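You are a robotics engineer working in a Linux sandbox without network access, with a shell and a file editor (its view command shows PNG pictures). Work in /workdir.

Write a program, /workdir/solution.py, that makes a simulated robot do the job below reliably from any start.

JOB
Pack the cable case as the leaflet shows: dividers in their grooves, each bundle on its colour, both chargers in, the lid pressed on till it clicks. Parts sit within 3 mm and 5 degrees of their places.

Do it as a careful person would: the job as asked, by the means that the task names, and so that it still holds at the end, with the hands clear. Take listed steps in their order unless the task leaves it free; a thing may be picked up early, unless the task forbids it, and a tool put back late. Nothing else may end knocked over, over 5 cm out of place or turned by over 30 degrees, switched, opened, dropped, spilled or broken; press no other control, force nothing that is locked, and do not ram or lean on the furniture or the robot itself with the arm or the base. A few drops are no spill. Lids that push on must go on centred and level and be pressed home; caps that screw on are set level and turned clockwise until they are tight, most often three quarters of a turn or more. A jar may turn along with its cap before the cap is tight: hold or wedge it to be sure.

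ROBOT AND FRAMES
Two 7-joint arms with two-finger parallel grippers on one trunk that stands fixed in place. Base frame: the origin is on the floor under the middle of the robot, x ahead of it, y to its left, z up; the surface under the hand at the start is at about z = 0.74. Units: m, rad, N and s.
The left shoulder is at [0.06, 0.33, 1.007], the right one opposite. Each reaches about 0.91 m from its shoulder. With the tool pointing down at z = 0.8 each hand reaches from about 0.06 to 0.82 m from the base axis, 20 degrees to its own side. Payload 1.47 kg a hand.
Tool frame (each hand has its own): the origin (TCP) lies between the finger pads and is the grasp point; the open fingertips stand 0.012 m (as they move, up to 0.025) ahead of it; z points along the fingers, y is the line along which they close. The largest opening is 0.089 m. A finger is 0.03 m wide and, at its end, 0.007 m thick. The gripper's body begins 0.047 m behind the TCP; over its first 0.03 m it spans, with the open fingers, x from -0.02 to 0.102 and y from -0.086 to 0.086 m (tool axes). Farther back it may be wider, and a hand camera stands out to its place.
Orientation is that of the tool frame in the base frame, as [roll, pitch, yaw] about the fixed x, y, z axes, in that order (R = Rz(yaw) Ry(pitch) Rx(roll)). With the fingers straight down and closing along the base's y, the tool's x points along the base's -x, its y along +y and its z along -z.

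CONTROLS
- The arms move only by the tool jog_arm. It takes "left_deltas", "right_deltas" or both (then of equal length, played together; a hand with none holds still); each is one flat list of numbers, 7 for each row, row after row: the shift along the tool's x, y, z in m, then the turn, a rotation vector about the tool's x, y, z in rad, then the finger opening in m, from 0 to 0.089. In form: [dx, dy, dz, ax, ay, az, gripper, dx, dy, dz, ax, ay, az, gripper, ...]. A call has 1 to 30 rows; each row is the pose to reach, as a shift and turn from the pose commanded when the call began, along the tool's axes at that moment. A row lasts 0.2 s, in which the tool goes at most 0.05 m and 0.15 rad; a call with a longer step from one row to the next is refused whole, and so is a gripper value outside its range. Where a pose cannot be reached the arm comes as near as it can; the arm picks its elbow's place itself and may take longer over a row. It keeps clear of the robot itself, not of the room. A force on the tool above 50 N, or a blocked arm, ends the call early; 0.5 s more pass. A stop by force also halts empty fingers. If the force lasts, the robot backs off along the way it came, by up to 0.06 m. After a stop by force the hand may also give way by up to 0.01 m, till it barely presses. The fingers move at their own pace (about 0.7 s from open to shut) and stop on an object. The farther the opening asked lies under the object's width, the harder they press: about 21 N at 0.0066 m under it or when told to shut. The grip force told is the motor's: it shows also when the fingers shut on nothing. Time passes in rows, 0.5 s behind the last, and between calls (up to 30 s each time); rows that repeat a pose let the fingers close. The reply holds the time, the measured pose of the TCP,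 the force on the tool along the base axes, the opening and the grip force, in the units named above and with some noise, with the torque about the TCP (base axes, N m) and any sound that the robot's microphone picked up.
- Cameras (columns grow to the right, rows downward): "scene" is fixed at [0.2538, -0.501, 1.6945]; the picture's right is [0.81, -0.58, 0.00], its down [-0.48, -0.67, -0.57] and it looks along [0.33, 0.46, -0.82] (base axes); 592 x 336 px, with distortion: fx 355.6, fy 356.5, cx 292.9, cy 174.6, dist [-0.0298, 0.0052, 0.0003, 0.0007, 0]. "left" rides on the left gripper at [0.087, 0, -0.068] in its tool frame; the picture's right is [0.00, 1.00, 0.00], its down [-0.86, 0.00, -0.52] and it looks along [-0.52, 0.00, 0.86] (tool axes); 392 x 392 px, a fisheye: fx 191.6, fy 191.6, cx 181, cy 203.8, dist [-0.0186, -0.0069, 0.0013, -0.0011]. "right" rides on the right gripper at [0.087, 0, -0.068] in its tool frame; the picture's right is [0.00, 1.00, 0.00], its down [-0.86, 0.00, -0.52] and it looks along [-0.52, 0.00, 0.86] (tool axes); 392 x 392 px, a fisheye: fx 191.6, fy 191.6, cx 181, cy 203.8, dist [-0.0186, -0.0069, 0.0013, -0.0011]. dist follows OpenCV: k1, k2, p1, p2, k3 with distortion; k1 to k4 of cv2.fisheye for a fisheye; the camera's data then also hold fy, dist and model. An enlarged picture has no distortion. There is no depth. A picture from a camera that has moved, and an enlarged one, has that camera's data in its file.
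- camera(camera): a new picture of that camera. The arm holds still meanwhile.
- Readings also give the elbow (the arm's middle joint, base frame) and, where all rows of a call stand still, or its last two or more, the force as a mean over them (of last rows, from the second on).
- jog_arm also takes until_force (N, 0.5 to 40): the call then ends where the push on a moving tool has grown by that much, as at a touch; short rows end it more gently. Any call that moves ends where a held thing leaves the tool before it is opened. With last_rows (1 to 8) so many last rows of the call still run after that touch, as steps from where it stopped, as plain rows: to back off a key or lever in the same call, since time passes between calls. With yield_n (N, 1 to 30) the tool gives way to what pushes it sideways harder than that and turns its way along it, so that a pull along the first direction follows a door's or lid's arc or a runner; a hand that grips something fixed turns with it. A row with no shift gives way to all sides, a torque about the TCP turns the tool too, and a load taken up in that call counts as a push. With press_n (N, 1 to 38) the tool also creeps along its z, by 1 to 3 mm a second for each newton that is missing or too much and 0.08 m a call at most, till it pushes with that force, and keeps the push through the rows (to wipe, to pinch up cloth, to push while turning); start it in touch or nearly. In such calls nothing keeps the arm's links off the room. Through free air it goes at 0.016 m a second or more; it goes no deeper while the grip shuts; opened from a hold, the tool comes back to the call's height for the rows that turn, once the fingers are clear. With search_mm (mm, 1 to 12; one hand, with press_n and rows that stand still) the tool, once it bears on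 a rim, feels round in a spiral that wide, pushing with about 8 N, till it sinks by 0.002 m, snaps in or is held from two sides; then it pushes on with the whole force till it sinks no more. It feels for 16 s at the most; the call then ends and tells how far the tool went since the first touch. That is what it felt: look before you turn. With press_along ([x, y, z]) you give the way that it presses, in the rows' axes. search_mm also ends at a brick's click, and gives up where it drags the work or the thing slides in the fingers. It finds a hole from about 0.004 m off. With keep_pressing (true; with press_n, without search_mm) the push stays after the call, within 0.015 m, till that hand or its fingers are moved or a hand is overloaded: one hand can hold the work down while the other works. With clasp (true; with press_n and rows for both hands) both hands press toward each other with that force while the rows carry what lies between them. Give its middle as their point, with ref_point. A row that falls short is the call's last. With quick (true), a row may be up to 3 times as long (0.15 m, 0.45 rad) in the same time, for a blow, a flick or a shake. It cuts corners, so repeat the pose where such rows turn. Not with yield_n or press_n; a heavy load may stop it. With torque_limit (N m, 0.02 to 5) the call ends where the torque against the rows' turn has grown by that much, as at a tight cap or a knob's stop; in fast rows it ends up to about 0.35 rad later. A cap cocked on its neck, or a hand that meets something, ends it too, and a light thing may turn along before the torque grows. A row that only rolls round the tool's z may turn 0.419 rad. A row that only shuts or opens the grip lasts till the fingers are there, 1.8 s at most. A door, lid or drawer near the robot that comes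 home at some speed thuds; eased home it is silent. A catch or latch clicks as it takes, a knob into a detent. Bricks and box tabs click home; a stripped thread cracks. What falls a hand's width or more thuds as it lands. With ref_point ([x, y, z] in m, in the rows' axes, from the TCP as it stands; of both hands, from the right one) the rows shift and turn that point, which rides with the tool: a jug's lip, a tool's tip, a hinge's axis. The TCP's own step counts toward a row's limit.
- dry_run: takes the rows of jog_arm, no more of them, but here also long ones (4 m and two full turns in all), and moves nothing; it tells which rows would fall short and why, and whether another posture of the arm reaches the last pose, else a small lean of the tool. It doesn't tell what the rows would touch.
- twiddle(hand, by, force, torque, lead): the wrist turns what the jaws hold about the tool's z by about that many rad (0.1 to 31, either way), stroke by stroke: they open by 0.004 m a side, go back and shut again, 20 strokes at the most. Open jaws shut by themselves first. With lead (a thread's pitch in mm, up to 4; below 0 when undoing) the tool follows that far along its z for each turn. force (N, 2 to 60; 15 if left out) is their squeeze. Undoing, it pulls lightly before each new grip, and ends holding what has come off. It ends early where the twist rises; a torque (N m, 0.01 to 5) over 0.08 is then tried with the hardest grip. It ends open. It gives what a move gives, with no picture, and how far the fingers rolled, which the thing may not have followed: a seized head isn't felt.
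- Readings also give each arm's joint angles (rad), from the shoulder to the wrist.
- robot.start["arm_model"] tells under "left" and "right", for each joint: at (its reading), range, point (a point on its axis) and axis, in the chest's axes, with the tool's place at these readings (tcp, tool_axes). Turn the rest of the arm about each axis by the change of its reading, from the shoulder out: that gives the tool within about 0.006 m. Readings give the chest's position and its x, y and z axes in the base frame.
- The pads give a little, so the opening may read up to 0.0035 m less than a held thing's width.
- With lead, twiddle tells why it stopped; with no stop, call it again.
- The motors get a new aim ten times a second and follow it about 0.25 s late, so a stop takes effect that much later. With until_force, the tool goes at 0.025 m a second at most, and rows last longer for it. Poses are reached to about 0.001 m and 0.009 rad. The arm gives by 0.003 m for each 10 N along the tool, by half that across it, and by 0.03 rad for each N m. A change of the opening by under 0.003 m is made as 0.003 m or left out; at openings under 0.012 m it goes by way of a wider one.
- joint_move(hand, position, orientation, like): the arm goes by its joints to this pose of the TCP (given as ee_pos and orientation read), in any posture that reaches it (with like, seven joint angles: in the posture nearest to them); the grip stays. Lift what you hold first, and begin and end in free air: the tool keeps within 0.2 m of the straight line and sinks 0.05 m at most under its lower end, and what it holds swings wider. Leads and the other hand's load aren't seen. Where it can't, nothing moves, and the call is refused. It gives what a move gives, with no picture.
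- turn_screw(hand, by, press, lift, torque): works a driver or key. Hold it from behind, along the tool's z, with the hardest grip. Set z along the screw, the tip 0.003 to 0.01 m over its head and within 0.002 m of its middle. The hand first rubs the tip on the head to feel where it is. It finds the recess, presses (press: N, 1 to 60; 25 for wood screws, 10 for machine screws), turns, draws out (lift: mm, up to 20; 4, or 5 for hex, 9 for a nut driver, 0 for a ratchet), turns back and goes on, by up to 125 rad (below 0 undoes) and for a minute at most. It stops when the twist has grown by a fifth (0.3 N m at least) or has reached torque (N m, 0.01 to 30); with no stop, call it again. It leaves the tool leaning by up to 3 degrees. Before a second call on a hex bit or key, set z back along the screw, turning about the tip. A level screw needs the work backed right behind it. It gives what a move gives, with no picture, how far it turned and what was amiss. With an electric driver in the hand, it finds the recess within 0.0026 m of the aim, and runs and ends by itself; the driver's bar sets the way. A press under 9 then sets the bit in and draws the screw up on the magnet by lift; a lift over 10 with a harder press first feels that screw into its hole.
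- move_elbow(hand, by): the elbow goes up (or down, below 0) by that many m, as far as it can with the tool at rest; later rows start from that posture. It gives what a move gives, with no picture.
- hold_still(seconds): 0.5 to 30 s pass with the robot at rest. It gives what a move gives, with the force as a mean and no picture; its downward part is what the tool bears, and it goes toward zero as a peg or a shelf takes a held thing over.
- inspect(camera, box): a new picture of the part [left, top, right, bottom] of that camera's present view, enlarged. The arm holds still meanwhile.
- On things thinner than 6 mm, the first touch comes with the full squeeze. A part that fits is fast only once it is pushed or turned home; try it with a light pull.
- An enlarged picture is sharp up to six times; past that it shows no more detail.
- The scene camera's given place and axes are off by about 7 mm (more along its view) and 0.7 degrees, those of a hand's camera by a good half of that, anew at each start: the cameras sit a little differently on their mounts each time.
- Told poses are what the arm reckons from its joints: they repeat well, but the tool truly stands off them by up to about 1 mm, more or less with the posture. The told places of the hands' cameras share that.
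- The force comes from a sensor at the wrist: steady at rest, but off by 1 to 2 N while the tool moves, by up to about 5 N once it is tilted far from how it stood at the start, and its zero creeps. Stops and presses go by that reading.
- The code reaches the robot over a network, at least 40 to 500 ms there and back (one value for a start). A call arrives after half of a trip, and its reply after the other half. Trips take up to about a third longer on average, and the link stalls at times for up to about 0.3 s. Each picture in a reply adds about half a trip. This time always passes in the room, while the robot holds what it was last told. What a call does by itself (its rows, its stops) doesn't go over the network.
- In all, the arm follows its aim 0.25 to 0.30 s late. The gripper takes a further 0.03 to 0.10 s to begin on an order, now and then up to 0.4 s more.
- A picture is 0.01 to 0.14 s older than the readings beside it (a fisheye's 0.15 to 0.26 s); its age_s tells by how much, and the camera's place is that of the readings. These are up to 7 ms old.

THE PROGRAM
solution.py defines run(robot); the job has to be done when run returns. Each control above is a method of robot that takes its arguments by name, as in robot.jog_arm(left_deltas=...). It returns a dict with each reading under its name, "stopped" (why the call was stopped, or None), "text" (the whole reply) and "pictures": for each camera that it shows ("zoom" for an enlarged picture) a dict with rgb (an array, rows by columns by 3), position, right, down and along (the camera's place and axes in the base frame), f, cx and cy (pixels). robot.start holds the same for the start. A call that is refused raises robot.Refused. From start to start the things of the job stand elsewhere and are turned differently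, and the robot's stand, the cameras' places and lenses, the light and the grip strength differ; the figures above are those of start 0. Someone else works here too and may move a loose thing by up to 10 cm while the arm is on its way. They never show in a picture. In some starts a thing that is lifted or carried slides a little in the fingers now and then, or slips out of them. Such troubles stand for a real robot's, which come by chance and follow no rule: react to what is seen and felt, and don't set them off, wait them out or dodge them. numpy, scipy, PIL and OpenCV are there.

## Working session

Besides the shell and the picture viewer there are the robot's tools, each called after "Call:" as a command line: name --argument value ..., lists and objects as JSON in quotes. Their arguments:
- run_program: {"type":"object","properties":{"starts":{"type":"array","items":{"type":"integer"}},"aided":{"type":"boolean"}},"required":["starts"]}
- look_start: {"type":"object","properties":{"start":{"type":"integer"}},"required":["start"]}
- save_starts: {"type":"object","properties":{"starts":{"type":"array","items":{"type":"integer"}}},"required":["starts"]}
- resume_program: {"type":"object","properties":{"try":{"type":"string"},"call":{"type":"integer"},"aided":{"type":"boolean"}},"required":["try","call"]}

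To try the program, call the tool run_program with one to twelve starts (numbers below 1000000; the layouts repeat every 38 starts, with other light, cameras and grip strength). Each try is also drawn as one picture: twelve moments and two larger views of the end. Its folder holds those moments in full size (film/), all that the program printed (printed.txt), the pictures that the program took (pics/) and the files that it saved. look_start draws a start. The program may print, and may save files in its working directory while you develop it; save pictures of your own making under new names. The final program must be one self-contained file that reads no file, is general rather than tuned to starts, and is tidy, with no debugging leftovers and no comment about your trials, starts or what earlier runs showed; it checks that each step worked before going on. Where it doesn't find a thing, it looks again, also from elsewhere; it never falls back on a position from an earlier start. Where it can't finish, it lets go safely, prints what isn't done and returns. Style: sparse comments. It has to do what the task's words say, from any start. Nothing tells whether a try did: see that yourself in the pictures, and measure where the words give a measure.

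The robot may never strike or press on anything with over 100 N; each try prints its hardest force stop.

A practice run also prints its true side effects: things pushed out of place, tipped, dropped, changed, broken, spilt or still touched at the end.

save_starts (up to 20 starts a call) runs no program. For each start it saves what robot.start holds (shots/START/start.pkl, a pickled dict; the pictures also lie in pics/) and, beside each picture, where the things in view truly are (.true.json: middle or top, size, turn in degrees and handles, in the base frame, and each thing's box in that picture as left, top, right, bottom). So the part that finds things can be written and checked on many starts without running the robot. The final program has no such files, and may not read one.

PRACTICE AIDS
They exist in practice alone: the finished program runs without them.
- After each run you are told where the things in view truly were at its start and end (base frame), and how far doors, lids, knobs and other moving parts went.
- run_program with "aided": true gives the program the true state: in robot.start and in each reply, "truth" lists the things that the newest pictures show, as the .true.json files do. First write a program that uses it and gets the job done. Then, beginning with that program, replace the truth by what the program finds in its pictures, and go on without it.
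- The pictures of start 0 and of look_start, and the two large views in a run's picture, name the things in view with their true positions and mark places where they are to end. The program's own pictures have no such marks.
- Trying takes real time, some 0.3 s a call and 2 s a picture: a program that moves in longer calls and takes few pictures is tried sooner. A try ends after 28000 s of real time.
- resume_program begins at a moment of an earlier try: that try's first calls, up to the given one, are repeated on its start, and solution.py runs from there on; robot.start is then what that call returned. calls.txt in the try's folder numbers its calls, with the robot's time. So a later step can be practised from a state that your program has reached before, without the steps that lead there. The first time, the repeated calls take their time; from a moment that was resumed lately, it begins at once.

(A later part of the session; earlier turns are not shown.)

```bash
cd /workdir && ls && wc -l src/* dev/* && cat src/a_core.py src/b_case.py
```

```text
build.sh
dev
lay.py
lay2.py
pics
runs
shots
solution.py
src
start0
   397 src/a_core.py
    97 src/b_case.py
    83 src/c_divider.py
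   107 src/d_bundle.py
    49 src/e_charger.py
    30 src/f_lid.py
   236 src/m_arm.py
   362 src/p_job.py
   402 src/q_pack.py
    31 dev/c1.py
    29 dev/e1.py
    21 dev/e10.py
    38 dev/e11.py
    37 dev/e2.py
    24 dev/e3.py
    19 dev/e4.py
    28 dev/e5.py
    33 dev/e6.py
    20 dev/e7.py
    19 dev/e8.py
    22 dev/e9.py
    22 dev/geo.pkl
    65 dev/geo.py
    27 dev/kin.py
    41 dev/leaf.py
    31 dev/load.py
    12 dev/mont.py
    26 dev/rec.py
    19 dev/resume.py
    61 dev/run.py
    24 dev/t_case.py
     3 dev/tr.sh
    38 dev/util.py
    17 dev/x1.py
    19 dev/x2.py
    10 dev/x3.py
    18 dev/x4.py
   105 dev/xlib.py
  2622 total
"""Packs the cable case: dividers, cable bundles, chargers, lid."""

import itertools
from contextlib import suppress
from dataclasses import dataclass, replace

import cv2
import numpy as np
from scipy.ndimage import binary_fill_holes, gaussian_filter1d
from scipy.spatial.transform import Rotation
from scipy.stats import theilslopes

cv2.setNumThreads(1)

MM = 0.001
DEG = np.pi / 180
TABLE = 0.74
CRUISE, CARRY = TABLE + 0.125, TABLE + 0.104
LYING = (3 * MM, 3 * MM, 0.5 * MM, 0.001, 0.001, 0.03)
inv = np.linalg.inv
norm = np.linalg.norm


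class Setback(Exception):
    """A step did not work; it may be tried again."""


class Blocked(Setback):
    """The fingers could not take a thing at the place they tried."""


# Poses are 4 x 4 matrices.


def shift(x=0.0, y=0.0, z=0.0):
    pose = np.eye(4)
    pose[:3, 3] = x, y, z
    return pose


def turn(x=0.0, y=0.0, z=0.0):
    pose = np.eye(4)
    pose[:3, :3] = cv2.Rodrigues(np.array([x, y, z], float))[0]
    return pose


def frame(origin, axes):
    pose = shift(*origin)
    pose[:3, :3] = Rotation.from_matrix(np.transpose(axes)).as_matrix()
    return pose


def step(change):
    return shift(*change[:3]) @ turn(*change[3:])


def change_of(pose):
    return np.r_[pose[:3, 3], Rotation.from_matrix(pose[:3, :3]).as_rotvec()]


def apply(pose, points):
    return np.asarray(points, float) @ pose[:3, :3].T + pose[:3, 3]


def place_of(pose):
    return pose[:3, 3].copy()


def yaw_of(pose):
    return np.arctan2(pose[1, 0], pose[0, 0])


def roll_of(pose):
    return np.arctan2(pose[2, 1], pose[2, 2])


def distance(pose, other):
    return norm(place_of(pose) - place_of(other))


def tilt_of(pose):
    return np.arccos(np.clip(pose[2, 2], -1, 1))


def level(position, yaw):
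    return shift(*position) @ turn(z=yaw)


def raised(pose, height):
    return shift(z=height) @ pose


def aloft(pose, height=CRUISE):
    return raised(pose, max(height - pose[2, 3], 0))


def backed(tool, length):
    """The tool's pose drawn back upwards, within the plane of its pads."""
    way = np.array([0, 0, 1]) - tool[2, 1] * tool[:3, 1]
    return shift(*length * way / norm(way)) @ tool


def twisted(pose, angle):
    return level(place_of(pose), angle) @ shift(*-place_of(pose)) @ pose


def heading(tool):
    return np.arctan2(tool[0, 1], -tool[1, 1])


def wrap(angle):
    return (angle + np.pi) % (2 * np.pi) - np.pi


def corners(low, high):
    return np.array(list(itertools.product(*zip(low, high))), float)


def hand(yaw, lean=0.0, roll=0.0):
    """Fingers down, camera towards yaw; lean swings the fingers towards the camera's side."""
    return turn(z=yaw) @ turn(x=np.pi + roll) @ turn(y=lean)


def finger_length(opening):
    return 0.025 - 0.013 * (max(opening - 0.008, 0) / 0.081) ** 2.6


def pinch(spot, yaw=0.0, lean=0.0, roll=0.0, width=0.0):
    """The tool's pose with the fingertips over a spot and their lowest corner level with it."""
    return spot @ shift(z=0.015 * abs(np.sin(lean))) @ hand(yaw, lean, roll) @ shift(z=-finger_length(width))


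def sighting(start, end):
    """The pose at start whose x points at end and whose y is level."""
    x, y, z = end - start
    return level(start, np.arctan2(y, x)) @ turn(y=-np.arctan2(z, np.hypot(x, y)))


def between(start, end, part):
    change = change_of(inv(start) @ end)
    return start @ step(part * change)


# Pictures.


class View:
    """A picture from a hand's camera, which rides at mount on the tool."""

    def __init__(self, picture, tool, opening, mount):
        self.rgb = cv2.GaussianBlur(picture["rgb"].astype(np.float32), (0, 0), 0.7)
        self.focal = np.array([picture["f"], picture.get("fy", picture["f"])])
        self.centre = np.array([picture["cx"], picture["cy"]]) - 0.5
        self.model, self.dist = picture.get("model"), np.array(picture.get("dist", []), float)
        self.camera, self.tool, self.opening = tool @ mount, tool, opening

    @property
    def eye(self):
        return self.camera[:3, 3]

    def project(self, points):
        local = (np.asarray(points) - self.eye) @ self.camera[:3, :3]
        side, depth = local[..., :2], local[..., 2:]
        if self.model == "fisheye":
            radius = norm(side, axis=-1, keepdims=True) + 1e-9
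            angle = np.arctan2(radius, depth)
            side = side / radius * angle * np.polyval([*self.dist[::-1], 1], np.minimum(angle, 1.3) ** 2)
        else:
            side = side / np.maximum(depth, 1e-3)
        return side * self.focal + self.centre

    def pixel_size(self, point):
        return norm(point - self.eye) / self.focal[0]

    def sees(self, points):
        pixels = self.project(points)
        seen = ((pixels > 2) & (pixels < np.array(self.rgb.shape[1::-1]) - 3)).all(-1)
        if self.model == "fisheye":
            seen &= norm(pixels - self.centre, axis=-1) < 0.98 * self.focal[0]
        if self.tool is None:
            return seen
        eye, local = apply(inv(self.tool), self.eye), apply(inv(self.tool), points)
        half = self.opening / 2
        for x in np.linspace(-0.016, 0.016, 5):
            part = (eye[0] - x) / np.maximum(eye[0] - local[..., 0], 1e-6)
            y = np.abs(eye[1] + part * (local[..., 1] - eye[1]))
            z = eye[2] + part * (local[..., 2] - eye[2])
            inner = half - MM - np.clip(-0.02 - z, 0, 1) * 1.5
            outer = half + 0.0155 + np.clip(0.006 - z, 0, 1) * 1.1
            finger = (z < finger_length(self.opening) + MM) & (y > inner) & (y < outer)
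            seen &= ~((part < 1) & (finger | (z < -0.04)))
        return seen

    def sample(self, pixels):
        pixels = np.ascontiguousarray(pixels, np.float32)
        return cv2.remap(self.rgb, pixels, None, cv2.INTER_LINEAR, borderMode=cv2.BORDER_REPLICATE)


class Chart:
    """A view redrawn on the xy plane of a pose, with rows along x and columns along y."""

    def __init__(self, view, pose, half_x, half_y, pitch):
        self.view, self.pose, self.pitch = view, pose, pitch
        self.x, self.y = np.meshgrid(
            np.arange(-half_x, half_x, pitch), np.arange(-half_y, half_y, pitch), indexing="ij"
        )
        self.points = apply(pose, np.dstack([self.x, self.y, 0 * self.x]))
        self.seen = view.sees(self.points)
        self.rgb = view.sample(view.project(self.points))

    def clean(self, mask, close=0.0, open_=0.0):
        mask = (mask & self.seen).astype(np.uint8)
        for operation, width in ((cv2.MORPH_CLOSE, close), (cv2.MORPH_OPEN, open_)):
            size = 2 * round(width / self.pitch / 2) + 1
            mask = cv2.morphologyEx(mask, operation, cv2.getStructuringElement(cv2.MORPH_ELLIPSE, (size, size)))
        return mask > 0

    def blobs(self, mask, least_area):
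        count, labels, stats, _ = cv2.connectedComponentsWithStats(mask.astype(np.uint8))
        areas = stats[:, cv2.CC_STAT_AREA] * self.pitch**2
        return [labels == k for k in sorted(range(1, count), key=lambda k: -areas[k]) if areas[k] >= least_area]

    def box(self, blob):
        """The smallest box round a blob: its pose (x along the long side), length and width."""
        flat = np.c_[self.x[blob], self.y[blob]].astype(np.float32) / np.float32(MM)
        (x, y), (length, width), angle = cv2.minAreaRect(flat)
        if length < width:
            length, width, angle = width, length, angle + 90
        return self.pose @ level((x * MM, y * MM, 0), angle * DEG), length * MM, width * MM

    def within(self, pose, half_x, half_y):
        local = np.abs(apply(inv(pose), self.points))
        return (local[..., 0] < half_x) & (local[..., 1] < half_y)

    def covered_by(self, points):
        """The cells in which a convex thing with these corners is seen."""
        flat = apply(inv(self.pose), at_height(self.view, points, self.pose[2, 3]))[:, 1::-1]
        cells = (flat - (self.y[0, 0], self.x[0, 0])) / self.pitch
        return cv2.fillConvexPoly(np.zeros(self.x.shape, np.uint8), cv2.convexHull(np.int32(cells.round())), 1) > 0

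    def middle(self, mask):
        return self.points[mask].mean(0)

    def average(self, image, x, y, length, width):
        """For each cell, the image's mean over a box whose middle lies (x, y) from it."""
        size = max(1, round(width / self.pitch)) | 1, max(1, round(length / self.pitch)) | 1
        move = np.float32([[1, 0, -y / self.pitch], [0, 1, -x / self.pitch]])
        return cv2.warpAffine(cv2.blur(np.float32(image), size), move, image.shape[::-1], borderMode=cv2.BORDER_REPLICATE)


def at_height(view, points, height):
    """Where the lines of sight through the points pass a height."""
    return view.eye + (points - view.eye) * (height - view.eye[2]) / (points[..., 2:] - view.eye[2])


def crossing(views, points):
    """Where the lines of sight through the points meet, and by how much they miss each other."""
    sights = [(point - view.eye) / norm(point - view.eye) for view, point in zip(views, points)]
    across = [np.eye(3) - np.outer(sight, sight) for sight in sights]
    point = np.linalg.solve(sum(across), sum(a @ view.eye for a, view in zip(across, views)))
    return point, sum(norm(a @ (point - view.eye)) for a, view in zip(across, views))


# Fitting a thing's edges to pictures. An edge point holds its place, its direction and the
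# colour weights whose sum rises towards the left of that direction.


def edge(start, end, weights, spacing=4 * MM):
    start, end = np.array(start, float), np.array(end, float)
    length = norm(end - start)
    count = max(1, round(length / spacing))
    points = start + np.outer((np.arange(count) + 0.5) / count, end - start)
    return np.c_[points, np.tile(np.r_[(end - start) / length, weights], (count, 1))]


def loop(points, weights, spacing=4 * MM):
    return np.vstack([edge(a, b, weights, spacing) for a, b in zip(points, np.roll(points, -1, 0))])


def rectangle(x0, x1, y0, y1, z):
    return np.array([(x0, y0, z), (x1, y0, z), (x1, y1, z), (x0, y1, z)], float)


def silhouette(view, pose, vertices, weights, spacing):
    pixels = view.project(apply(pose, vertices)).astype(np.float32)
    order = cv2.convexHull(pixels, clockwise=True, returnPoints=False)[:, 0]
    hull = vertices[order]
    sides = [(a, b) for a, b in zip(hull, np.roll(hull, -1, 0)) if norm(b - a) > 0.6 * spacing]
    return np.vstack([edge(a, b, weights, spacing) for a, b in sides])


def edge_pixels(view, pose, edges):
    pixels = view.project(apply(pose, edges[:, :3]))
    along = view.project(apply(pose, edges[:, :3] + MM * edges[:, 3:6])) - pixels
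    along /= norm(along, axis=1, keepdims=True) + 1e-9
    return pixels, along, np.c_[along[:, 1], -along[:, 0]]


def match_edges(view, pose, edges, reach):
    """For each edge point: the pixel where the picture shows it, its normal and whether it was found."""
    pixels, along, normal = edge_pixels(view, pose, edges)
    span = max(reach / view.pixel_size(place_of(pose)), 2.0)
    offsets = np.arange(-span - 1.5, span + 1.51, 0.5)
    line = pixels[:, None] + offsets[None, :, None] * normal[:, None]
    colours = np.mean([view.sample(line + t * along[:, None]) for t in (-2, 0, 2)], axis=0)
    slope = 2 * gaussian_filter1d((colours * edges[:, None, 6:]).sum(2), 1.2, axis=1, order=1)
    slope /= 0.5 * (colours.mean(2) + view.rgb.mean())
    best = 2 + np.argmax((slope * np.exp(-0.5 * (offsets / span) ** 2))[:, 2:-2], axis=1)
    rows = np.arange(len(best))
    best += np.argmax([slope[rows, best + k] for k in (-1, 0, 1)], axis=0) - 1
    before, peak, after = (slope[rows, best + k] for k in (-1, 0, 1))
    found = (peak > 0.015) & (peak >= before) & (peak >= after)
    fraction = np.clip(0.5 * (before - after) / (before - 2 * peak + after - 1e-9), -1, 1)
    return pixels + normal * (offsets[best] + 0.5 * fraction)[:, None], normal, found


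def visible_edges(view, pose, outline):
    edges = outline(view, pose)
    return edges[view.sees(apply(pose, edges[:, :3]))]


def slide_to_edges(view, pose, outline, reach, swing, pitch):
    """The shift and yaw, on a grid, at which the outline meets the most contrast."""
    edges = visible_edges(view, pose, outline)
    if len(edges) < 8:
        return pose
    blur = max(0.6 * pitch / view.pixel_size(place_of(pose)), 0.7)
    smooth = cv2.GaussianBlur(np.log(view.rgb + 12), (0, 0), blur)
    lever = norm(edges[:, :2], axis=1).max()
    grid = np.arange(-round(reach / pitch), round(reach / pitch) + 1) * pitch
    shifts = np.array([(x, y, 0) for x in grid for y in grid]) @ pose[:3, :3].T
    best = -np.inf, pose
    for yaw in np.arange(-round(swing * lever / pitch), round(swing * lever / pitch) + 1) * pitch / lever:
        turned = pose @ turn(z=yaw)
        normal = edge_pixels(view, turned, edges)[2] * blur
        pixels = view.project(apply(turned, edges[:, :3])[None] + shifts[:, None])
        inner, outer = (cv2.remap(smooth, np.float32(pixels + s * normal), None, cv2.INTER_LINEAR,
                                  borderMode=cv2.BORDER_REPLICATE) for s in (1, -1))
        score = np.tanh(4 * ((inner - outer) * edges[:, 6:]).sum(2)).sum(1)
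        if score.max() > best[0]:
            best = score.max(), shift(*shifts[score.argmax()]) @ turned
    return best[1]


def fit(views, pose, outline, spread, reaches, mount_spread=None):
    """Refines a pose, and with mount_spread the camera's mount, on the edges in the views.

    spread is the expected error of each of the pose's six freedoms. Returns the pose, the
    mount's correction and the share of the edge points that were met.
    """
    prior = np.r_[spread, mount_spread or ()] + 1e-7
    state = np.zeros(len(prior))
    cameras = [view.camera for view in views]

    def adopt(state):
        mount = step(state[6:]) if mount_spread else np.eye(4)
        for view, camera in zip(views, cameras):
            view.camera = camera @ mount
        return pose @ step(state[:6]), mount

    def misses(state):
        now = adopt(state)[0]
        return np.concatenate([
            ((view.project(apply(now, points)) - pixels) * normal).sum(1) * view.pixel_size(place_of(now))
            for view, points, pixels, normal in matches
        ])

    for reach in reaches:
        now, matches, total = adopt(state)[0], [], 0
        for view in views:
            edges = visible_edges(view, now, outline)
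            total += len(edges)
            if len(edges):
                pixels, normal, found = match_edges(view, now, edges, reach)
                matches.append((view, edges[found, :3], pixels[found], normal[found]))
        if sum(len(match[1]) for match in matches) < 6:
            return (*adopt(0 * state), 0.0)
        miss = misses(state)
        slopes = np.array([(misses(state + d) - miss) / 1e-5 for d in 1e-5 * np.eye(len(state))]).T * prior
        move = np.zeros(len(state))
        for scale in np.geomspace(reach, max(reach / 5, 0.2 * MM), 6):
            weight = 1 / (1 + ((miss + slopes @ move) / scale) ** 2) ** 1.5 / (0.6 * MM) ** 2
            normal_matrix = slopes.T * weight @ slopes + np.eye(len(state))
            move = -np.linalg.solve(normal_matrix, slopes.T * weight @ miss + state / prior)
        state = state + move * prior
    tolerance = max(0.5 * MM, 0.7 * views[0].pixel_size(place_of(pose)))
    share = (np.abs(misses(state)) < tolerance).sum() / total
    return (*adopt(state), share)


def refine(view, pose, outline, reach, spread, least_share):
    """A thing's pose within reach of a guess, or None."""
    if reach > 3 * MM:
        lever = np.abs(outline(view, pose)[:, :2]).max()
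        pose = slide_to_edges(view, pose, outline, reach, min(0.7 * reach / lever, 0.2), max(reach / 7, MM))
    pose, _, share = fit([view], pose, outline, spread, np.array([3, 2, 1.5, 1, 0.8]) * MM)
    return pose if share > least_share else None


# The case. Its origin is the middle of its underside; y runs from the charger bay to the red lane.

COLOURS = ("purple", "blue", "green", "yellow", "red")
HUES = ((272, 28), (212, 18), (128, 26), (52, 11), (4, 14))
CONTRASTS = np.array([(0.3, -1, 0.7), (-1, 0.1, 0.9), (-0.7, 1, -0.3), (0.55, 0.45, -1), (1, -0.5, -0.5)])
BLUISH, WHITISH = np.array([(-0.3, 0.1, 1.0), (0.4, 0.2, 0.5)])
FLOOR, RIM = 4 * MM, 36 * MM
LANES = (-57.9 + 46 * np.arange(5)) * MM
GROOVES = (-35.1 + 46 * np.arange(4)) * MM
BAY = -116.3 * MM
PATCH_EDGES = np.vstack([
    loop(rectangle(-58 * MM, 58 * MM, y - 16 * MM, y + 16 * MM, FLOOR), weights, 7 * MM)
    for y, weights in zip(LANES, CONTRASTS)
])
OUTER_EDGES = loop(rectangle(-70, 70, -155, 155, 36) * MM, BLUISH, 5 * MM)
INNER_EDGES = np.vstack([
    loop(rectangle(-64, 64, y0, y1, 36)[::-1] * MM, BLUISH, 5 * MM) for y0, y1 in ((-149, -83.6), (-79.5, 149))
])


def colour_mask(rgb, colour):
    hue, saturation, value = cv2.split(cv2.cvtColor(rgb / 255, cv2.COLOR_RGB2HSV))
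    middle, width = HUES[colour]
    least = (0.2, 0.36, 0.38, 0.5, 0.4)[colour]
    return (np.abs((hue - middle + 180) % 360 - 180) < width) & (saturation > least) & (value > 0.07)


def whiteness(rgb):
    return np.maximum(2 * rgb.min(-1) - rgb.max(-1), 0)


def case_outline(grooves=(), patches=True):
    """The edges of the case with dividers in these grooves."""
    def outline(view, pose):
        eye = apply(inv(pose), view.eye)
        facing = np.cross(INNER_EDGES[:, 3:6], eye - INNER_EDGES[:, :3])[:, 2] < -8 * MM
        edges = [OUTER_EDGES, INNER_EDGES[facing]]
        for y in GROOVES[list(grooves)]:
            far = np.sign(y - eye[1])
            edges.append(edge(*[(x * far, y + 1.9 * MM * far, RIM) for x in (0.06, -0.06)], WHITISH, 5 * MM))
        if patches:
            floor = PATCH_EDGES[:, :3]
            mouth = floor + (eye - floor) * (RIM - FLOOR) / (eye[2] - FLOOR)
            clear = (np.abs(mouth[:, 0]) < 62 * MM) & (mouth[:, 1] > -78 * MM) & (mouth[:, 1] < 147 * MM)
            for y in GROOVES[list(grooves)]:
                clear &= (floor[:, 1] - y) * (mouth[:, 1] - y) > 3.5 * MM * np.abs(floor[:, 1] - y)
            edges.append(PATCH_EDGES[clear])
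        return np.vstack(edges)

    return outline


def spot_case(view, height):
    """The case's rough pose from its row of five colours, or None."""
    chart = Chart(view, shift(0.55, 0, height + FLOOR), 0.4, 0.65, 4 * MM)
    maps = [cv2.blur(np.float32(colour_mask(chart.rgb, k) & chart.seen), (5, 5)) for k in range(5)]
    best = 0, None
    for yaw in np.arange(0, 360, 4) * DEG:
        score = 0
        for share, y in zip(maps, LANES):
            total = 0
            for x in (-0.044, -0.015, 0.015, 0.044):
                rows, columns, _ = apply(turn(z=yaw), (x, y, 0)) / chart.pitch
                total = total + cv2.warpAffine(share, np.float32([[1, 0, -columns], [0, 1, -rows]]), share.shape[::-1])
            score = score + np.sqrt(total / 4) / 5
        if score.max() > best[0]:
            x, y, _ = chart.points[score >= score.max() - 1e-3].mean(0)
            best = score.max(), level((x, y, height), yaw)
    return best[1] if best[0] > 0.62 else None


def lanes_agree(view, pose):
    votes = []
    for colour, y in enumerate(LANES):
        points = apply(pose, [(x, y + side, 0.018) for x in np.linspace(-0.04, 0.04, 9) for side in (-0.007, 0.007)])
        points = points[view.sees(points)]
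        if len(points) > 8:
            votes.append(np.argmax(CONTRASTS @ view.sample(view.project(points)[None])[0].mean(0)) == colour)
    return 2 * sum(votes) >= len(votes)


def fit_case(view, pose, outline, reach):
    """The case's pose near a guess, or None."""
    found = refine(view, pose, outline, reach, LYING, 0.4)
    if found is None or not lanes_agree(view, found):
        return None
    return level((*found[:2, 3], pose[2, 3]), yaw_of(found))


def over_case(chart, case):
    """The cells of a chart in which the case is seen."""
    return np.any([
        (np.abs(apply(inv(case), at_height(chart.view, chart.points, case[2, 3] + z))[..., :2]) < (0.072, 0.157)).all(-1)
        for z in (RIM, RIM / 2, 0)
    ], axis=0)
```

```bash
cd /workdir && cat src/c_divider.py src/d_bundle.py src/e_charger.py src/f_lid.py
```

```text
# A divider. Its origin is the middle of its lower edge; x runs along it.

DIVIDER_END, DIVIDER_TOP = 66.5 * MM, 31 * MM
DIVIDER = corners((-DIVIDER_END - 0.2 * MM, -1.7 * MM, 0), (DIVIDER_END + 0.2 * MM, 1.7 * MM, DIVIDER_TOP))
# Seen as a plate, its origin is its middle and z stands on its face. UPRIGHTS lead from there to either edge.
PLATE = corners(*np.outer((-1, 1), (DIVIDER_END + 0.2 * MM, DIVIDER_TOP / 2, 1.7 * MM)))
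UPRIGHTS = [turn(x=way * np.pi / 2) @ shift(z=-DIVIDER_TOP / 2) for way in (1, -1)]


def plate_outline(view, pose):
    return silhouette(view, pose, PLATE, BLUISH, 2 * MM)


def divider_outline(view, pose):
    return silhouette(view, pose, DIVIDER, BLUISH, 1.3 * MM)


def divider_blobs(chart, ignore):
    """The boxes round the long white patches of a chart."""
    white = whiteness(chart.rgb) * (chart.seen & ~ignore)
    bright = cv2.dilate(white, np.ones((round(36 * MM / chart.pitch) | 1,) * 2))
    ridge = white - cv2.morphologyEx(white, cv2.MORPH_OPEN, np.ones((round(50 * MM / chart.pitch) | 1,) * 2))
    for blob in chart.blobs((white > 0.62 * bright) & (ridge > 0.5 * chart.view.rgb.mean()), 200e-6):
        pose, length, width = chart.box(blob)
        if 108 * MM < length < 160 * MM and width < 48 * MM:
            yield pose, length, width


def standing_dividers(chart, ignore):
    """The poses of the standing dividers in a chart drawn at the height of their tops."""
    for pose, length, width in divider_blobs(chart, ignore):
        if 122 * MM < length < 150 * MM and width < 22 * MM:
            away = -np.sign(apply(inv(pose), chart.view.eye)[1])
            yield pose @ shift(0, away * max(width / 2 - 2.5 * MM, 0), -DIVIDER_TOP)


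def upright_of(divider):
    """The one of the UPRIGHTS that leads to this divider's pose from a plate that faces up."""
    return UPRIGHTS[int(divider[2, 1] < 0)]


def measure_divider(views, centre, ignore):
    """The pose of a divider that stands or lies anyhow, from two views of a point near it, or None."""
    ends = []
    for view in views:
        chart = Chart(view, shift(*centre), 0.11, 0.11, 0.8 * MM)
        blob = min(divider_blobs(chart, ignore(chart)), key=lambda blob: norm(place_of(blob[0]) - centre), default=None)
        if blob is None:
            return None
        ends.append(apply(blob[0], np.outer((-0.5, 0.5), (blob[1], 0, 0))))
    if np.diff(ends[0], axis=0)[0] @ np.diff(ends[1], axis=0)[0] < 0:
        ends[1] = ends[1][::-1]
    first, last = (crossing(views, points)[0] for points in zip(*ends))
    middle = sighting(first, last) @ shift(norm(last - first) / 2)
    guesses = [middle @ turn(x=roll * DEG) for roll in (0, 25, -25, 50, -50, 90)]
    guesses += [raised(middle @ turn(x=roll * DEG), -0.012) for roll in (70, 90, 110)]
    spread, reaches = (4 * MM, 4 * MM, 4 * MM, 0.25, 0.06, 0.06), np.array([5, 4, 3, 2, 1.5, 1, 0.8]) * MM
    plate, _, share = max((fit(views, guess, plate_outline, spread, reaches) for guess in guesses), key=lambda r: r[2])
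    if abs(np.sin(roll_of(plate))) < 0.15:
        plate = plate @ turn(x=-roll_of(plate))
    return min((plate @ upright for upright in UPRIGHTS), key=tilt_of) if share > 0.5 else None


def sight_divider(view, pose, reach):
    """A standing divider's pose from its top, seen from just above, or None. The end at +x sets its x."""
    chart = Chart(view, pose @ shift(z=DIVIDER_TOP), DIVIDER_END - reach, reach, 0.25 * MM)
    white = whiteness(chart.rgb) * chart.seen
    ridge = white - cv2.morphologyEx(white, cv2.MORPH_OPEN, np.ones((1, 41)))
    rows = (ridge.max(1) > 0.25 * view.rgb.mean()) & (chart.x[:, 0] > 0.015)
    if rows.sum() < 60:
        return None
    weights = np.clip(ridge / ridge.max(1, keepdims=True).clip(1) - 0.4, 0, 0.2)[rows]
    slope, side, _, _ = theilslopes((weights * chart.y[rows]).sum(1) / weights.sum(1), chart.x[rows, 0], method="joint")
    pose = pose @ level((0, side, 0), slope)
    chart = Chart(view, pose @ shift(DIVIDER_END - 5 * MM, 0, DIVIDER_TOP), reach + 5 * MM, 0.9 * MM, 0.1 * MM)
    profile = gaussian_filter1d(whiteness(chart.rgb).mean(1), 2)
    fall = np.argmax(profile < 0.72 * np.minimum(profile[:30].mean(), np.roll(profile, 25)))
    if fall < 30 or abs(slope) > 0.15:
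        return None
    end = fall - 10 + np.argmin(np.gradient(profile)[fall - 10:fall + 10])
    return pose @ shift(chart.x[end, 0] - 5 * MM)


# A bundle. Its origin is the middle of its underside; the small plug lies on top at the -x end.
# By colour: the middles of the plug's tip and of the far loop, and the heights of that loop's two sides.

TIPS = np.array([(-52.9, side, 23.4) for side in (-3.1, 0.3, 2.3, 1.6, -1.9)]) * MM
FAR = np.array([(29, side, 15) for side in (-1.1, 0.2, 1.2, 0.4, -0.3)]) * MM
STRANDS = np.array([(21.6, 16.4), (22.4, 16.6), (17.4, 20.5), (20.5, 18.1), (22.8, 19.6)]) * MM


def bundle_blobs(chart, colour, ignore):
    """The bundle-sized patches of a colour, each with its box."""
    chroma = np.ptp(chart.rgb, axis=2) * (colour_mask(chart.rgb, colour) & chart.seen & ~ignore)
    mask = chroma > 0.45 * np.sort(chroma, axis=None)[-round(200e-6 / chart.pitch**2)]
    for blob in chart.blobs(chart.clean(chart.clean(mask, 3 * MM, 1.3 * MM), 16 * MM), 900e-6):
        blob = binary_fill_holes(blob)
        pose, length, width = chart.box(blob)
        if 75 * MM < length < 135 * MM and 18 * MM < width < 52 * MM:
            yield blob, pose


def find_tip(view, pose, colour, reach_x, reach_y):
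    """The plug's metal tip near a pose whose x points into the plug: its middle and its contrast."""
    chart = Chart(view, pose, reach_x + 12 * MM, reach_y + 12 * MM, 0.33 * MM)
    white = np.log(whiteness(chart.rgb) + 25)
    white[~chart.seen] = np.percentile(white, 10)
    inside = chart.average(white, 0, 0, 4.5 * MM, 5.5 * MM)
    around = np.max([chart.average(white, *np.array(box) * MM)
                     for box in ((0, 7.5, 5, 2), (0, -7.5, 5, 2), (-7.5, 0, 2, 6), (7.5, 0, 3, 6))], axis=0)
    body = chart.average(colour_mask(chart.rgb, colour) & chart.seen, 9 * MM, 0, 6 * MM, 7 * MM)
    score = (inside - around) * np.minimum(2 * body, 1) * chart.within(pose, reach_x, reach_y)
    best = np.unravel_index(score.argmax(), score.shape)
    if score[best] < 0.15:
        return None, 0.0
    near = chart.within(shift(*chart.points[best] - place_of(pose)) @ pose, 6 * MM, 6.5 * MM)
    return chart.middle(near & (white > 0.5 * (inside + around)[best])), score[best]


def trace_bundle(view, colour, centre, ignore):
    """A bundle near a point as one view shows it: its plug's tip and the middles of its two loops."""
    chart = Chart(view, shift(*centre), 0.1, 0.1, 0.7 * MM)
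    for blob, box in sorted(bundle_blobs(chart, colour, ignore(chart)), key=lambda pair: distance(pair[1], chart.pose)):
        ends = [box, box @ turn(z=np.pi)]
        tips = [find_tip(view, end @ shift(-0.056, 0, 0.006), colour, 12 * MM, 16 * MM) for end in ends]
        end, (tip, _) = max(zip(ends, tips), key=lambda pair: pair[1][1])
        if tip is not None:
            loops = [chart.middle(blob & chart.within(end @ shift(x), half, 0.03))
                     for x, half in ((-0.02, 0.022), (0.05, 0.048))]
            return tip, *loops
    return None


def bundle_pose(colour, tip, loop, guess=np.eye(4)):
    """The pose of a bundle with its plug's tip and its far loop at these places, and the roll of the guess."""
    return sighting(tip, loop) @ inv(sighting(*apply(guess, [TIPS[colour], FAR[colour]]))) @ guess


def measure_bundle(views, colour, centre, ignore):
    """A bundle's pose from two views of a point near it, or None. Its roll is told in quarter turns."""
    traces = [trace_bundle(view, colour, centre, ignore) for view in views]
    if any(trace is None for trace in traces):
        return None
    (tip, miss), (near, _), (far, _) = (crossing(views, points) for points in zip(*traces))
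    if miss > 2.5 * MM or abs(norm(far - tip) - 0.083) > 0.009:
        return None
    axis = level((near + far) / 2, np.arctan2(*(far - near)[1::-1]))
    _, side, rise = apply(inv(axis), tip) - (0, 0, near[2] - far[2])
    if rise > -2 * MM and abs(side) < max(rise, 0) + 6 * MM:
        return bundle_pose(colour, tip, far)
    return bundle_pose(colour, tip, far, turn(x=np.pi if -rise > abs(side) else -np.sign(side) * np.pi / 2))


def loop_offset(view, pose, colour):
    """How far to the left of a pose a loop's middle lies."""
    chart = Chart(view, pose, 9 * MM, 21 * MM, 0.25 * MM)
    strength = np.ptp(chart.rgb, axis=2) * colour_mask(chart.rgb, colour)
    mask = chart.clean(strength > 0.5 * np.percentile(strength, 85), 0, MM)
    return np.median(chart.y[0, mask.argmax(1)] + chart.y[0, ::-1][mask[:, ::-1].argmax(1)]) / 2


def strand_rise(views, pose):
    """The height over a pose at which two views of a piece of cable agree best."""
    def likeness(rise):
        one, other = (np.log(Chart(view, raised(pose, rise), 0.014, 0.007, 0.4 * MM).rgb.sum(2) + 30) for view in views)
        one, other = (image - cv2.GaussianBlur(image, (0, 0), 6) for image in (one, other))
        return (one * other).sum() / (norm(one) * norm(other))

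    return max(np.linspace(-6, 6, 41) * MM, key=likeness)


def bundle_roll(views, pose, colour):
    """How far a bundle near a pose is rolled and raised, from two views across it."""
    left, right = (strand_rise(views, pose @ shift(0.028, FAR[colour, 1] + side, height))
                   for side, height in zip((0.009, -0.009), STRANDS[colour]))
    return np.arctan((left - right) / 0.024), (left + right) / 2


def bundle_in_lane(views, seat, colour):
    """A bundle's pose in the frame of its seat, from two views across the lane, or None."""
    tips = [find_tip(view, seat @ shift(*TIPS[colour]), colour, 11 * MM, 11 * MM)[0] for view in views]
    if any(tip is None for tip in tips):
        return None
    x, tip_side, _ = apply(inv(seat), np.mean(tips, 0)) - TIPS[colour]
    far_side = np.mean([loop_offset(view, seat @ shift(x) @ shift(*FAR[colour]), colour) for view in views])
    roll, rise = bundle_roll(views, seat @ shift(x, far_side), colour)
    yaw = (far_side - tip_side - 0.008 * roll) / 0.082
    return level((x, far_side - 0.029 * yaw, 0.015), yaw) @ turn(x=roll) @ shift(z=-0.015) if abs(rise) < 4 * MM else None


# A charger. Its origin is the middle of its body's underside; the prongs point along x.

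CHARGER_TOP = 23 * MM
CHARGER = np.vstack([
    corners(-half, half) + (0, 0, 11.5 * MM)
    for half in np.array([(21, 15.5, 9), (18.5, 18, 8.5), (18.5, 15, 11.5)]) * MM
])


def charger_outline(view, pose):
    return silhouette(view, pose, CHARGER, BLUISH, 2.5 * MM)


def charger_blobs(chart, ignore):
    white = cv2.medianBlur(whiteness(chart.rgb), 3) * (chart.seen & ~ignore)
    mask = white > 0.6 * np.sort(white, axis=None)[-round(500e-6 / chart.pitch**2)]
    for blob in chart.blobs(chart.clean(mask, 3 * MM, 12 * MM), 700e-6):
        pose, length, width = chart.box(blob)
        if 30 * MM < length < 62 * MM and 24 * MM < width < 56 * MM:
            yield pose


def prong_contrast(view, pose):
    chart = Chart(view, pose @ shift(0.031, 0, 0.013), 4 * MM, 14 * MM, 0.25 * MM)
    profile = chart.rgb.mean(0)
    ridge = np.minimum(*(norm(profile - np.roll(profile, side, 0), axis=1) for side in (-10, 10)))
    ridge = np.minimum(ridge, np.roll(ridge, -51))[np.abs(chart.y[0] + 6.35 * MM) < 3.5 * MM]
    return ridge.max() / view.rgb.mean()


def measure_charger(views, centre, ignore):
    """A charger's pose from two views of a point near it, or None."""
    boxes = []
    for view in views:
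        chart = Chart(view, shift(*centre), 0.07, 0.07, MM)
        blobs = charger_blobs(chart, ignore(chart))
        boxes.append(min(blobs, key=lambda box: norm(place_of(box) - centre), default=None))
        if boxes[-1] is None:
            return None
    x, y, z = crossing(views, [place_of(box) for box in boxes])[0]
    guesses = [level((x, y, np.clip(z - centre[2], -0.01, 0.01) + centre[2] - 0.016), yaw_of(boxes[0]) + k * np.pi / 2)
               for k in range(2)]
    spread, reaches = (4 * MM, 4 * MM, 5 * MM, 0.15, 0.15, 0.15), np.array([5, 4, 3, 2, 1.5, 1, 0.8]) * MM
    pose, _, share = max((fit(views, guess, charger_outline, spread, reaches) for guess in guesses), key=lambda r: r[2])
    ends = [pose, pose @ turn(z=np.pi)]
    contrasts = [sum(prong_contrast(view, end) for view in views) for end in ends]
    return ends[np.argmax(contrasts)] if share > 0.55 and max(contrasts) > 2 * min(contrasts) else None


# The lid. Its origin is the middle of its lower edge; its handle runs along x.

LID_HALF, LID_TOP = np.array([158.5, 73.5]) * MM, 11.5 * MM
LID = corners((*-LID_HALF, 0), (*LID_HALF, LID_TOP))


def lid_outline(view, pose):
    return silhouette(view, pose, LID, BLUISH, 5 * MM)


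def lid_ends(view, pose):
    edges = lid_outline(view, pose)
    return edges[np.abs(edges[:, 4]) > 0.7]


def lid_blobs(chart, ignore):
    """The poses of the lid-sized grey patches of a chart, the best fitting first."""
    rgb, found = cv2.blur(chart.rgb, (5, 5)), []
    greyness = whiteness(rgb) / (rgb.max(2) + 1)
    for least in np.arange(0.4, 0.9, 0.025):
        for blob in chart.blobs(chart.clean((greyness > least) & ~ignore, 0, 40 * MM), 0.02):
            pose, length, width = chart.box(blob)
            if (misfit := norm((length, width) - 2 * LID_HALF)) < 0.06:
                found.append((misfit, pose @ shift(z=-LID_TOP)))
    for _, pose in sorted(found, key=lambda pair: pair[0])[:3]:
        pose = slide_to_edges(chart.view, pose, lid_outline, 0.045, 0.1, 4.5 * MM)
        if (pose := refine(chart.view, pose, lid_outline, 7 * MM, LYING, 0.35)) is not None:
            yield pose
```

```bash
cd /workdir && cat src/m_arm.py
```

```text
# The arms.

SCATTER = np.array([0.7 * MM] * 3 + [0.0055] * 3)
HAND_HULL = np.vstack([
    corners((-0.015, -0.035, 0.0), (0.015, 0.035, 0.02)),
    corners((-0.02, -0.086, -0.077), (0.04, 0.086, -0.047)),
    corners((0.04, -0.035, -0.09), (0.11, 0.035, -0.047)),
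    corners((-0.06, -0.06, -0.27), (0.06, 0.06, -0.15)),
])


def eased(rows):
    """The parts of a way that sets out and ends gently, at no more than 1 / rows a row."""
    even = np.linspace(0, 1, int(1.35 * rows) + 2)[1:]
    return even - 0.3 * np.sin(2 * np.pi * even) / (2 * np.pi)


class Arm:
    def __init__(self, robot, side, has_room):
        self.robot, self.side, self.has_room = robot, side, has_room
        start, model = robot.start, robot.start["arm_model"][side]
        chest = frame(start["chest position"], start["chest axes"])
        self.model_angles, self.limits = np.array(model["at"]), np.array(model["range"])
        self.model_points = apply(chest, model["point"])
        self.model_axes = np.array([chest[:3, :3] @ axis / norm(axis) for axis in model["axis"]])
        self.model_tool = chest @ frame(model["tcp"], model["tool_axes"])
        self.shoulder, self.wrist = self.model_points[0], apply(inv(self.model_tool), self.model_points[4])
        self.note(start)
        self.aim, self.gap = self.tool, min(self.opening, 0.089)
        self.picture = start["pictures"][side]
        camera = frame(self.picture["position"], [self.picture[axis] for axis in ("right", "down", "along")])
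        self.mount = self.told_mount = inv(self.tool) @ camera
        self.height = TABLE + 8 * MM
        self.home = shift(self.shoulder[0] + 0.27, self.shoulder[1], TABLE + 0.24) @ hand(0)
        self.other_home = place_of(self.home)[:2] * (1, -1)

    def note(self, reply):
        self.reply = reply
        self.tool = shift(*reply[self.side + "_ee_pos"])
        self.tool[:3, :3] = Rotation.from_euler("xyz", reply[self.side + "_orientation"]).as_matrix()
        self.opening, self.squeeze = reply[self.side + "_opening"], reply[self.side + "_grip_force"]
        self.angles, self.support = np.array(reply[self.side + "_joint angles"]), reply[self.side + "_force"][2]

    def bearing(self, pose):
        x, y, _ = place_of(pose) - self.shoulder
        return np.arctan2(y, x)

    def links(self, angles):
        """The tool's pose at these joint angles, a point on each joint's axis and the axes."""
        moved, points, axes = np.eye(4), [], []
        for point, axis, angle in zip(self.model_points, self.model_axes, angles - self.model_angles):
            points.append(apply(moved, point))
            axes.append(moved[:3, :3] @ axis)
            moved = moved @ shift(*point) @ turn(*axis * angle) @ shift(*-point)
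        return moved @ self.model_tool, np.array(points), np.array(axes)

    def is_clear(self, angles):
        tool, points, axes = self.links(angles)
        hull = np.vstack([apply(tool, HAND_HULL), points[3] + np.outer((-0.135, 0.135), axes[3])])
        return self.has_room(hull) and norm(hull[:, :2] - self.other_home, axis=1).min() > 0.11

    def posture(self, pose):
        """Joint angles, with the elbow up, that reach a pose with room to spare, or None."""
        sense, bearing = np.sign(self.model_axes[0, 2]), self.bearing(pose)
        twist = wrap(heading(pose) - bearing)
        angles, free = np.array([sense * bearing, 0.5, 0, 1.6, 0, 1.0, -sense * twist]), [0, 1, 3, 4, 5, 6]
        for _ in range(25):
            tool, points, axes = self.links(angles)
            spin = cv2.Rodrigues(pose[:3, :3] @ tool[:3, :3].T)[0][:, 0]
            error = np.r_[place_of(pose) - place_of(tool), 0.3 * spin]
            if norm(error) < 1e-4:
                angles[6] = wrap(angles[6])
                roomy = ((angles > self.limits[:, 0] + 0.08) & (angles < self.limits[:, 1] - 0.08)).all()
                return angles if roomy and 0.55 < angles[3] < 3.0 and self.is_clear(angles) else None
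            slopes = np.r_[np.cross(axes, place_of(tool) - points).T, 0.3 * axes.T][:, free]
            change = np.linalg.solve(slopes.T @ slopes + 1e-4 * np.eye(6), slopes.T @ error)
            angles[free] += change / max(1, np.abs(change).max() / 0.4)
        return None

    def reaches(self, *poses, spare=0.0):
        """Whether the arm can come down to each of the poses from its travelling height."""
        for pose in poses:
            pose = shift(spare * np.cos(self.bearing(pose)), spare * np.sin(self.bearing(pose))) @ pose
            low = self.posture(pose)
            high = None if low is None else self.posture(aloft(pose))
            if high is None or max(np.abs(high - low)[[0, 1, 3, 5]].max(), abs((high - low)[[4, 6]].sum())) > 1.0:
                return False
        return True

    def follow(self, poses, **options):
        """Plays poses as rows. Returns whether the arm got through without a stop."""
        for first in range(0, len(poses), 21):
            part = poses[first:first + 21]
            rows = [np.r_[change_of(inv(self.aim) @ pose), self.gap] for pose in part]
            self.note(self.robot.jog_arm(**{self.side + "_deltas": np.ravel(rows).tolist()}, **options))
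            if self.reply["stopped"]:
                line = [between(a, b, k / 8) for a, b in zip([self.aim, *part], part) for k in range(9)]
                self.aim = min(line, key=lambda pose: distance(pose, self.tool))
                if "row's line" not in self.reply["stopped"]:
                    self.settle()
                return False
            self.aim = part[-1]
            if not options and distance(self.aim, self.tool) > 6 * MM:
                self.settle()
                return False
        return True

    def settle(self):
        """Comes to rest after a stop, and goes on from where the tool is."""
        self.note({**self.robot.hold_still(seconds=1), "stopped": self.reply["stopped"], "text": self.reply["text"]})
        self.aim = self.tool

    def play(self, poses):
        """Plays poses in free air and comes to rest."""
        if not self.follow([*poses, poses[-1]]):
            raise Setback(f"the {self.side} arm {self.reply['stopped'] or 'fell short'}")
        error = change_of(inv(self.aim) @ self.tool)
        self.aim = self.aim @ step(error - np.clip(error, -SCATTER, SCATTER))

    def move(self, *goals, pace=0.04):
        poses = [self.aim]
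        for goal in goals:
            start, turning = poses[-1], norm(change_of(inv(poses[-1]) @ goal)[3:])
            poses += [between(start, goal, part) for part in eased(max(distance(start, goal) / pace, turning / 0.13))]
        self.play(poses[1:])

    def glide(self, goal):
        """Goes across, turning about the upright, so that what the hand holds stays level."""
        def wrist(pose):
            return (apply(pose, self.wrist) - self.shoulder)[:2]

        if (angles := self.posture(goal)) is None:
            raise Setback(f"the {self.side} arm has no way there")
        headings = np.unwrap([heading(self.links(part)[0]) for part in np.linspace(self.angles, angles, 16)])
        twist = headings[-1] - headings[0]
        start, end, poses = self.aim, twisted(goal, -twist), []
        reaches = norm(wrist(start)), norm(wrist(goal))
        turning = abs(twist) + norm(change_of(inv(start) @ end)[3:])
        for part in eased(max(distance(start, goal) / 0.025, turning / 0.12)):
            pose = twisted(between(start, end, part), part * twist)
            reach = norm(wrist(pose))
            excess = 1 - np.clip(reach, min(*reaches, 0.25), max(*reaches, 0.58)) / reach
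            poses.append(shift(*-excess * wrist(pose)) @ pose)
        self.play(poses)

    def swing(self, goal):
        """Goes by the joints to a pose in free air, with the elbow up."""
        if (angles := self.posture(goal)) is None:
            raise Setback(f"the {self.side} arm has no way there")
        try:
            self.note(self.robot.joint_move(hand=self.side, position=place_of(goal).tolist(), like=angles.tolist(),
                                            orientation=Rotation.from_matrix(goal[:3, :3]).as_euler("xyz").tolist()))
        except self.robot.Refused:
            return self.glide(goal)
        self.aim = goal
        if self.reply["stopped"] or distance(goal, self.tool) > 4 * MM:
            self.settle()
            raise Setback(f"the {self.side} arm {self.reply['stopped'] or 'fell short'}")

    def is_near(self, goal):
        return norm((goal - self.aim)[:2, 3]) < 0.02 and norm(change_of(inv(self.aim) @ goal)[3:]) < 0.2

    def carry(self, goal):
        """Takes what the hand holds just high enough to clear the case, across and down."""
        if not self.is_near(goal):
            if self.aim[2, 3] < CARRY - 2 * MM:
                self.move(aloft(self.aim, CARRY), pace=0.02)
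            self.glide(aloft(goal, CARRY))
        self.move(goal, pace=0.02)

    def travel(self, goal):
        """Goes up to a safe height, across and down; where the way is not clear it leads through half reach."""
        def drawn_in(pose):
            return shift(*self.shoulder[:2], CRUISE + 0.05) @ turn(z=self.bearing(pose)) @ shift(0.48) @ hand(0)

        if self.is_near(goal):
            return self.move(goal)
        if self.aim[2, 3] < CRUISE - 0.005:
            self.move(aloft(self.aim))
        if (angles := self.posture(aloft(goal))) is not None:
            way = np.linspace(self.angles, angles, 12)[1:-1]
            if not all(self.is_clear(part) and self.links(part)[0][2, 3] > CRUISE - 0.025 for part in way):
                self.swing(drawn_in(self.aim))
                self.swing(drawn_in(goal))
        self.swing(aloft(goal))
        return self.move(goal)

    def feel(self, goal, force=3.0, pace=1.2 * MM):
        """Goes slowly towards a goal. Returns whether it got there without touching."""
        turning = norm(change_of(inv(self.aim) @ goal)[3:])
        count = int(max(distance(goal, self.aim), 0.07 * turning) / pace) + 1
        free = self.follow([between(self.aim, goal, (k + 1) / count) for k in range(count)], until_force=force)
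        if "left the tool" in (self.reply["stopped"] or ""):
            raise Setback("it slipped out of the fingers")
        return free

    def drag(self, goal, force):
        """Bears down on what is under the fingertips and takes it along."""
        self.follow([self.aim] * 4, press_n=force)
        start, goal = self.tool, raised(goal, self.tool[2, 3] - goal[2, 3])
        self.aim = start
        self.follow([between(start, goal, min(k / 8, 1)) for k in range(1, 10)], press_n=force)
        self.aim = self.tool

    def heard_click(self):
        return any(sound in self.reply["text"] for sound in ("snap", "click"))

    def grip(self, gap):
        self.gap = gap
        self.follow([self.aim])

    def rise(self, height, pace=0.015):
        self.move(raised(self.aim, height), pace=pace)

    def view(self, picture):
        return View(picture, self.tool, self.opening, self.mount)

    def look(self, point=None, radius=0.0):
        """A picture from the hand; with a point, an enlarged one of the ball round it."""
        if point is not None:
            wide = self.view(self.picture)
            middle = wide.project(point)
            half = max(radius / wide.pixel_size(point), 32)
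            size = wide.rgb.shape[1::-1]
            box = np.r_[np.maximum(middle - half, 0), np.minimum(middle + half, size)].round().astype(int)
            if half < 130 and (box[2:] - box[:2]).min() > 30:
                return self.view(self.robot.inspect(camera=self.side, box=box.tolist())["pictures"]["zoom"])
        return self.view(self.robot.camera(camera=self.side)["pictures"][self.side])

    def vantage(self, point, away, lean):
        """The tool's pose from which the camera has a point in the free middle of its picture."""
        facing = hand(self.bearing(shift(*point)), lean)
        camera = facing @ self.mount
        return shift(*point - away * camera[:3, :3] @ (0, -0.33, 0.94) - place_of(camera)) @ facing
```

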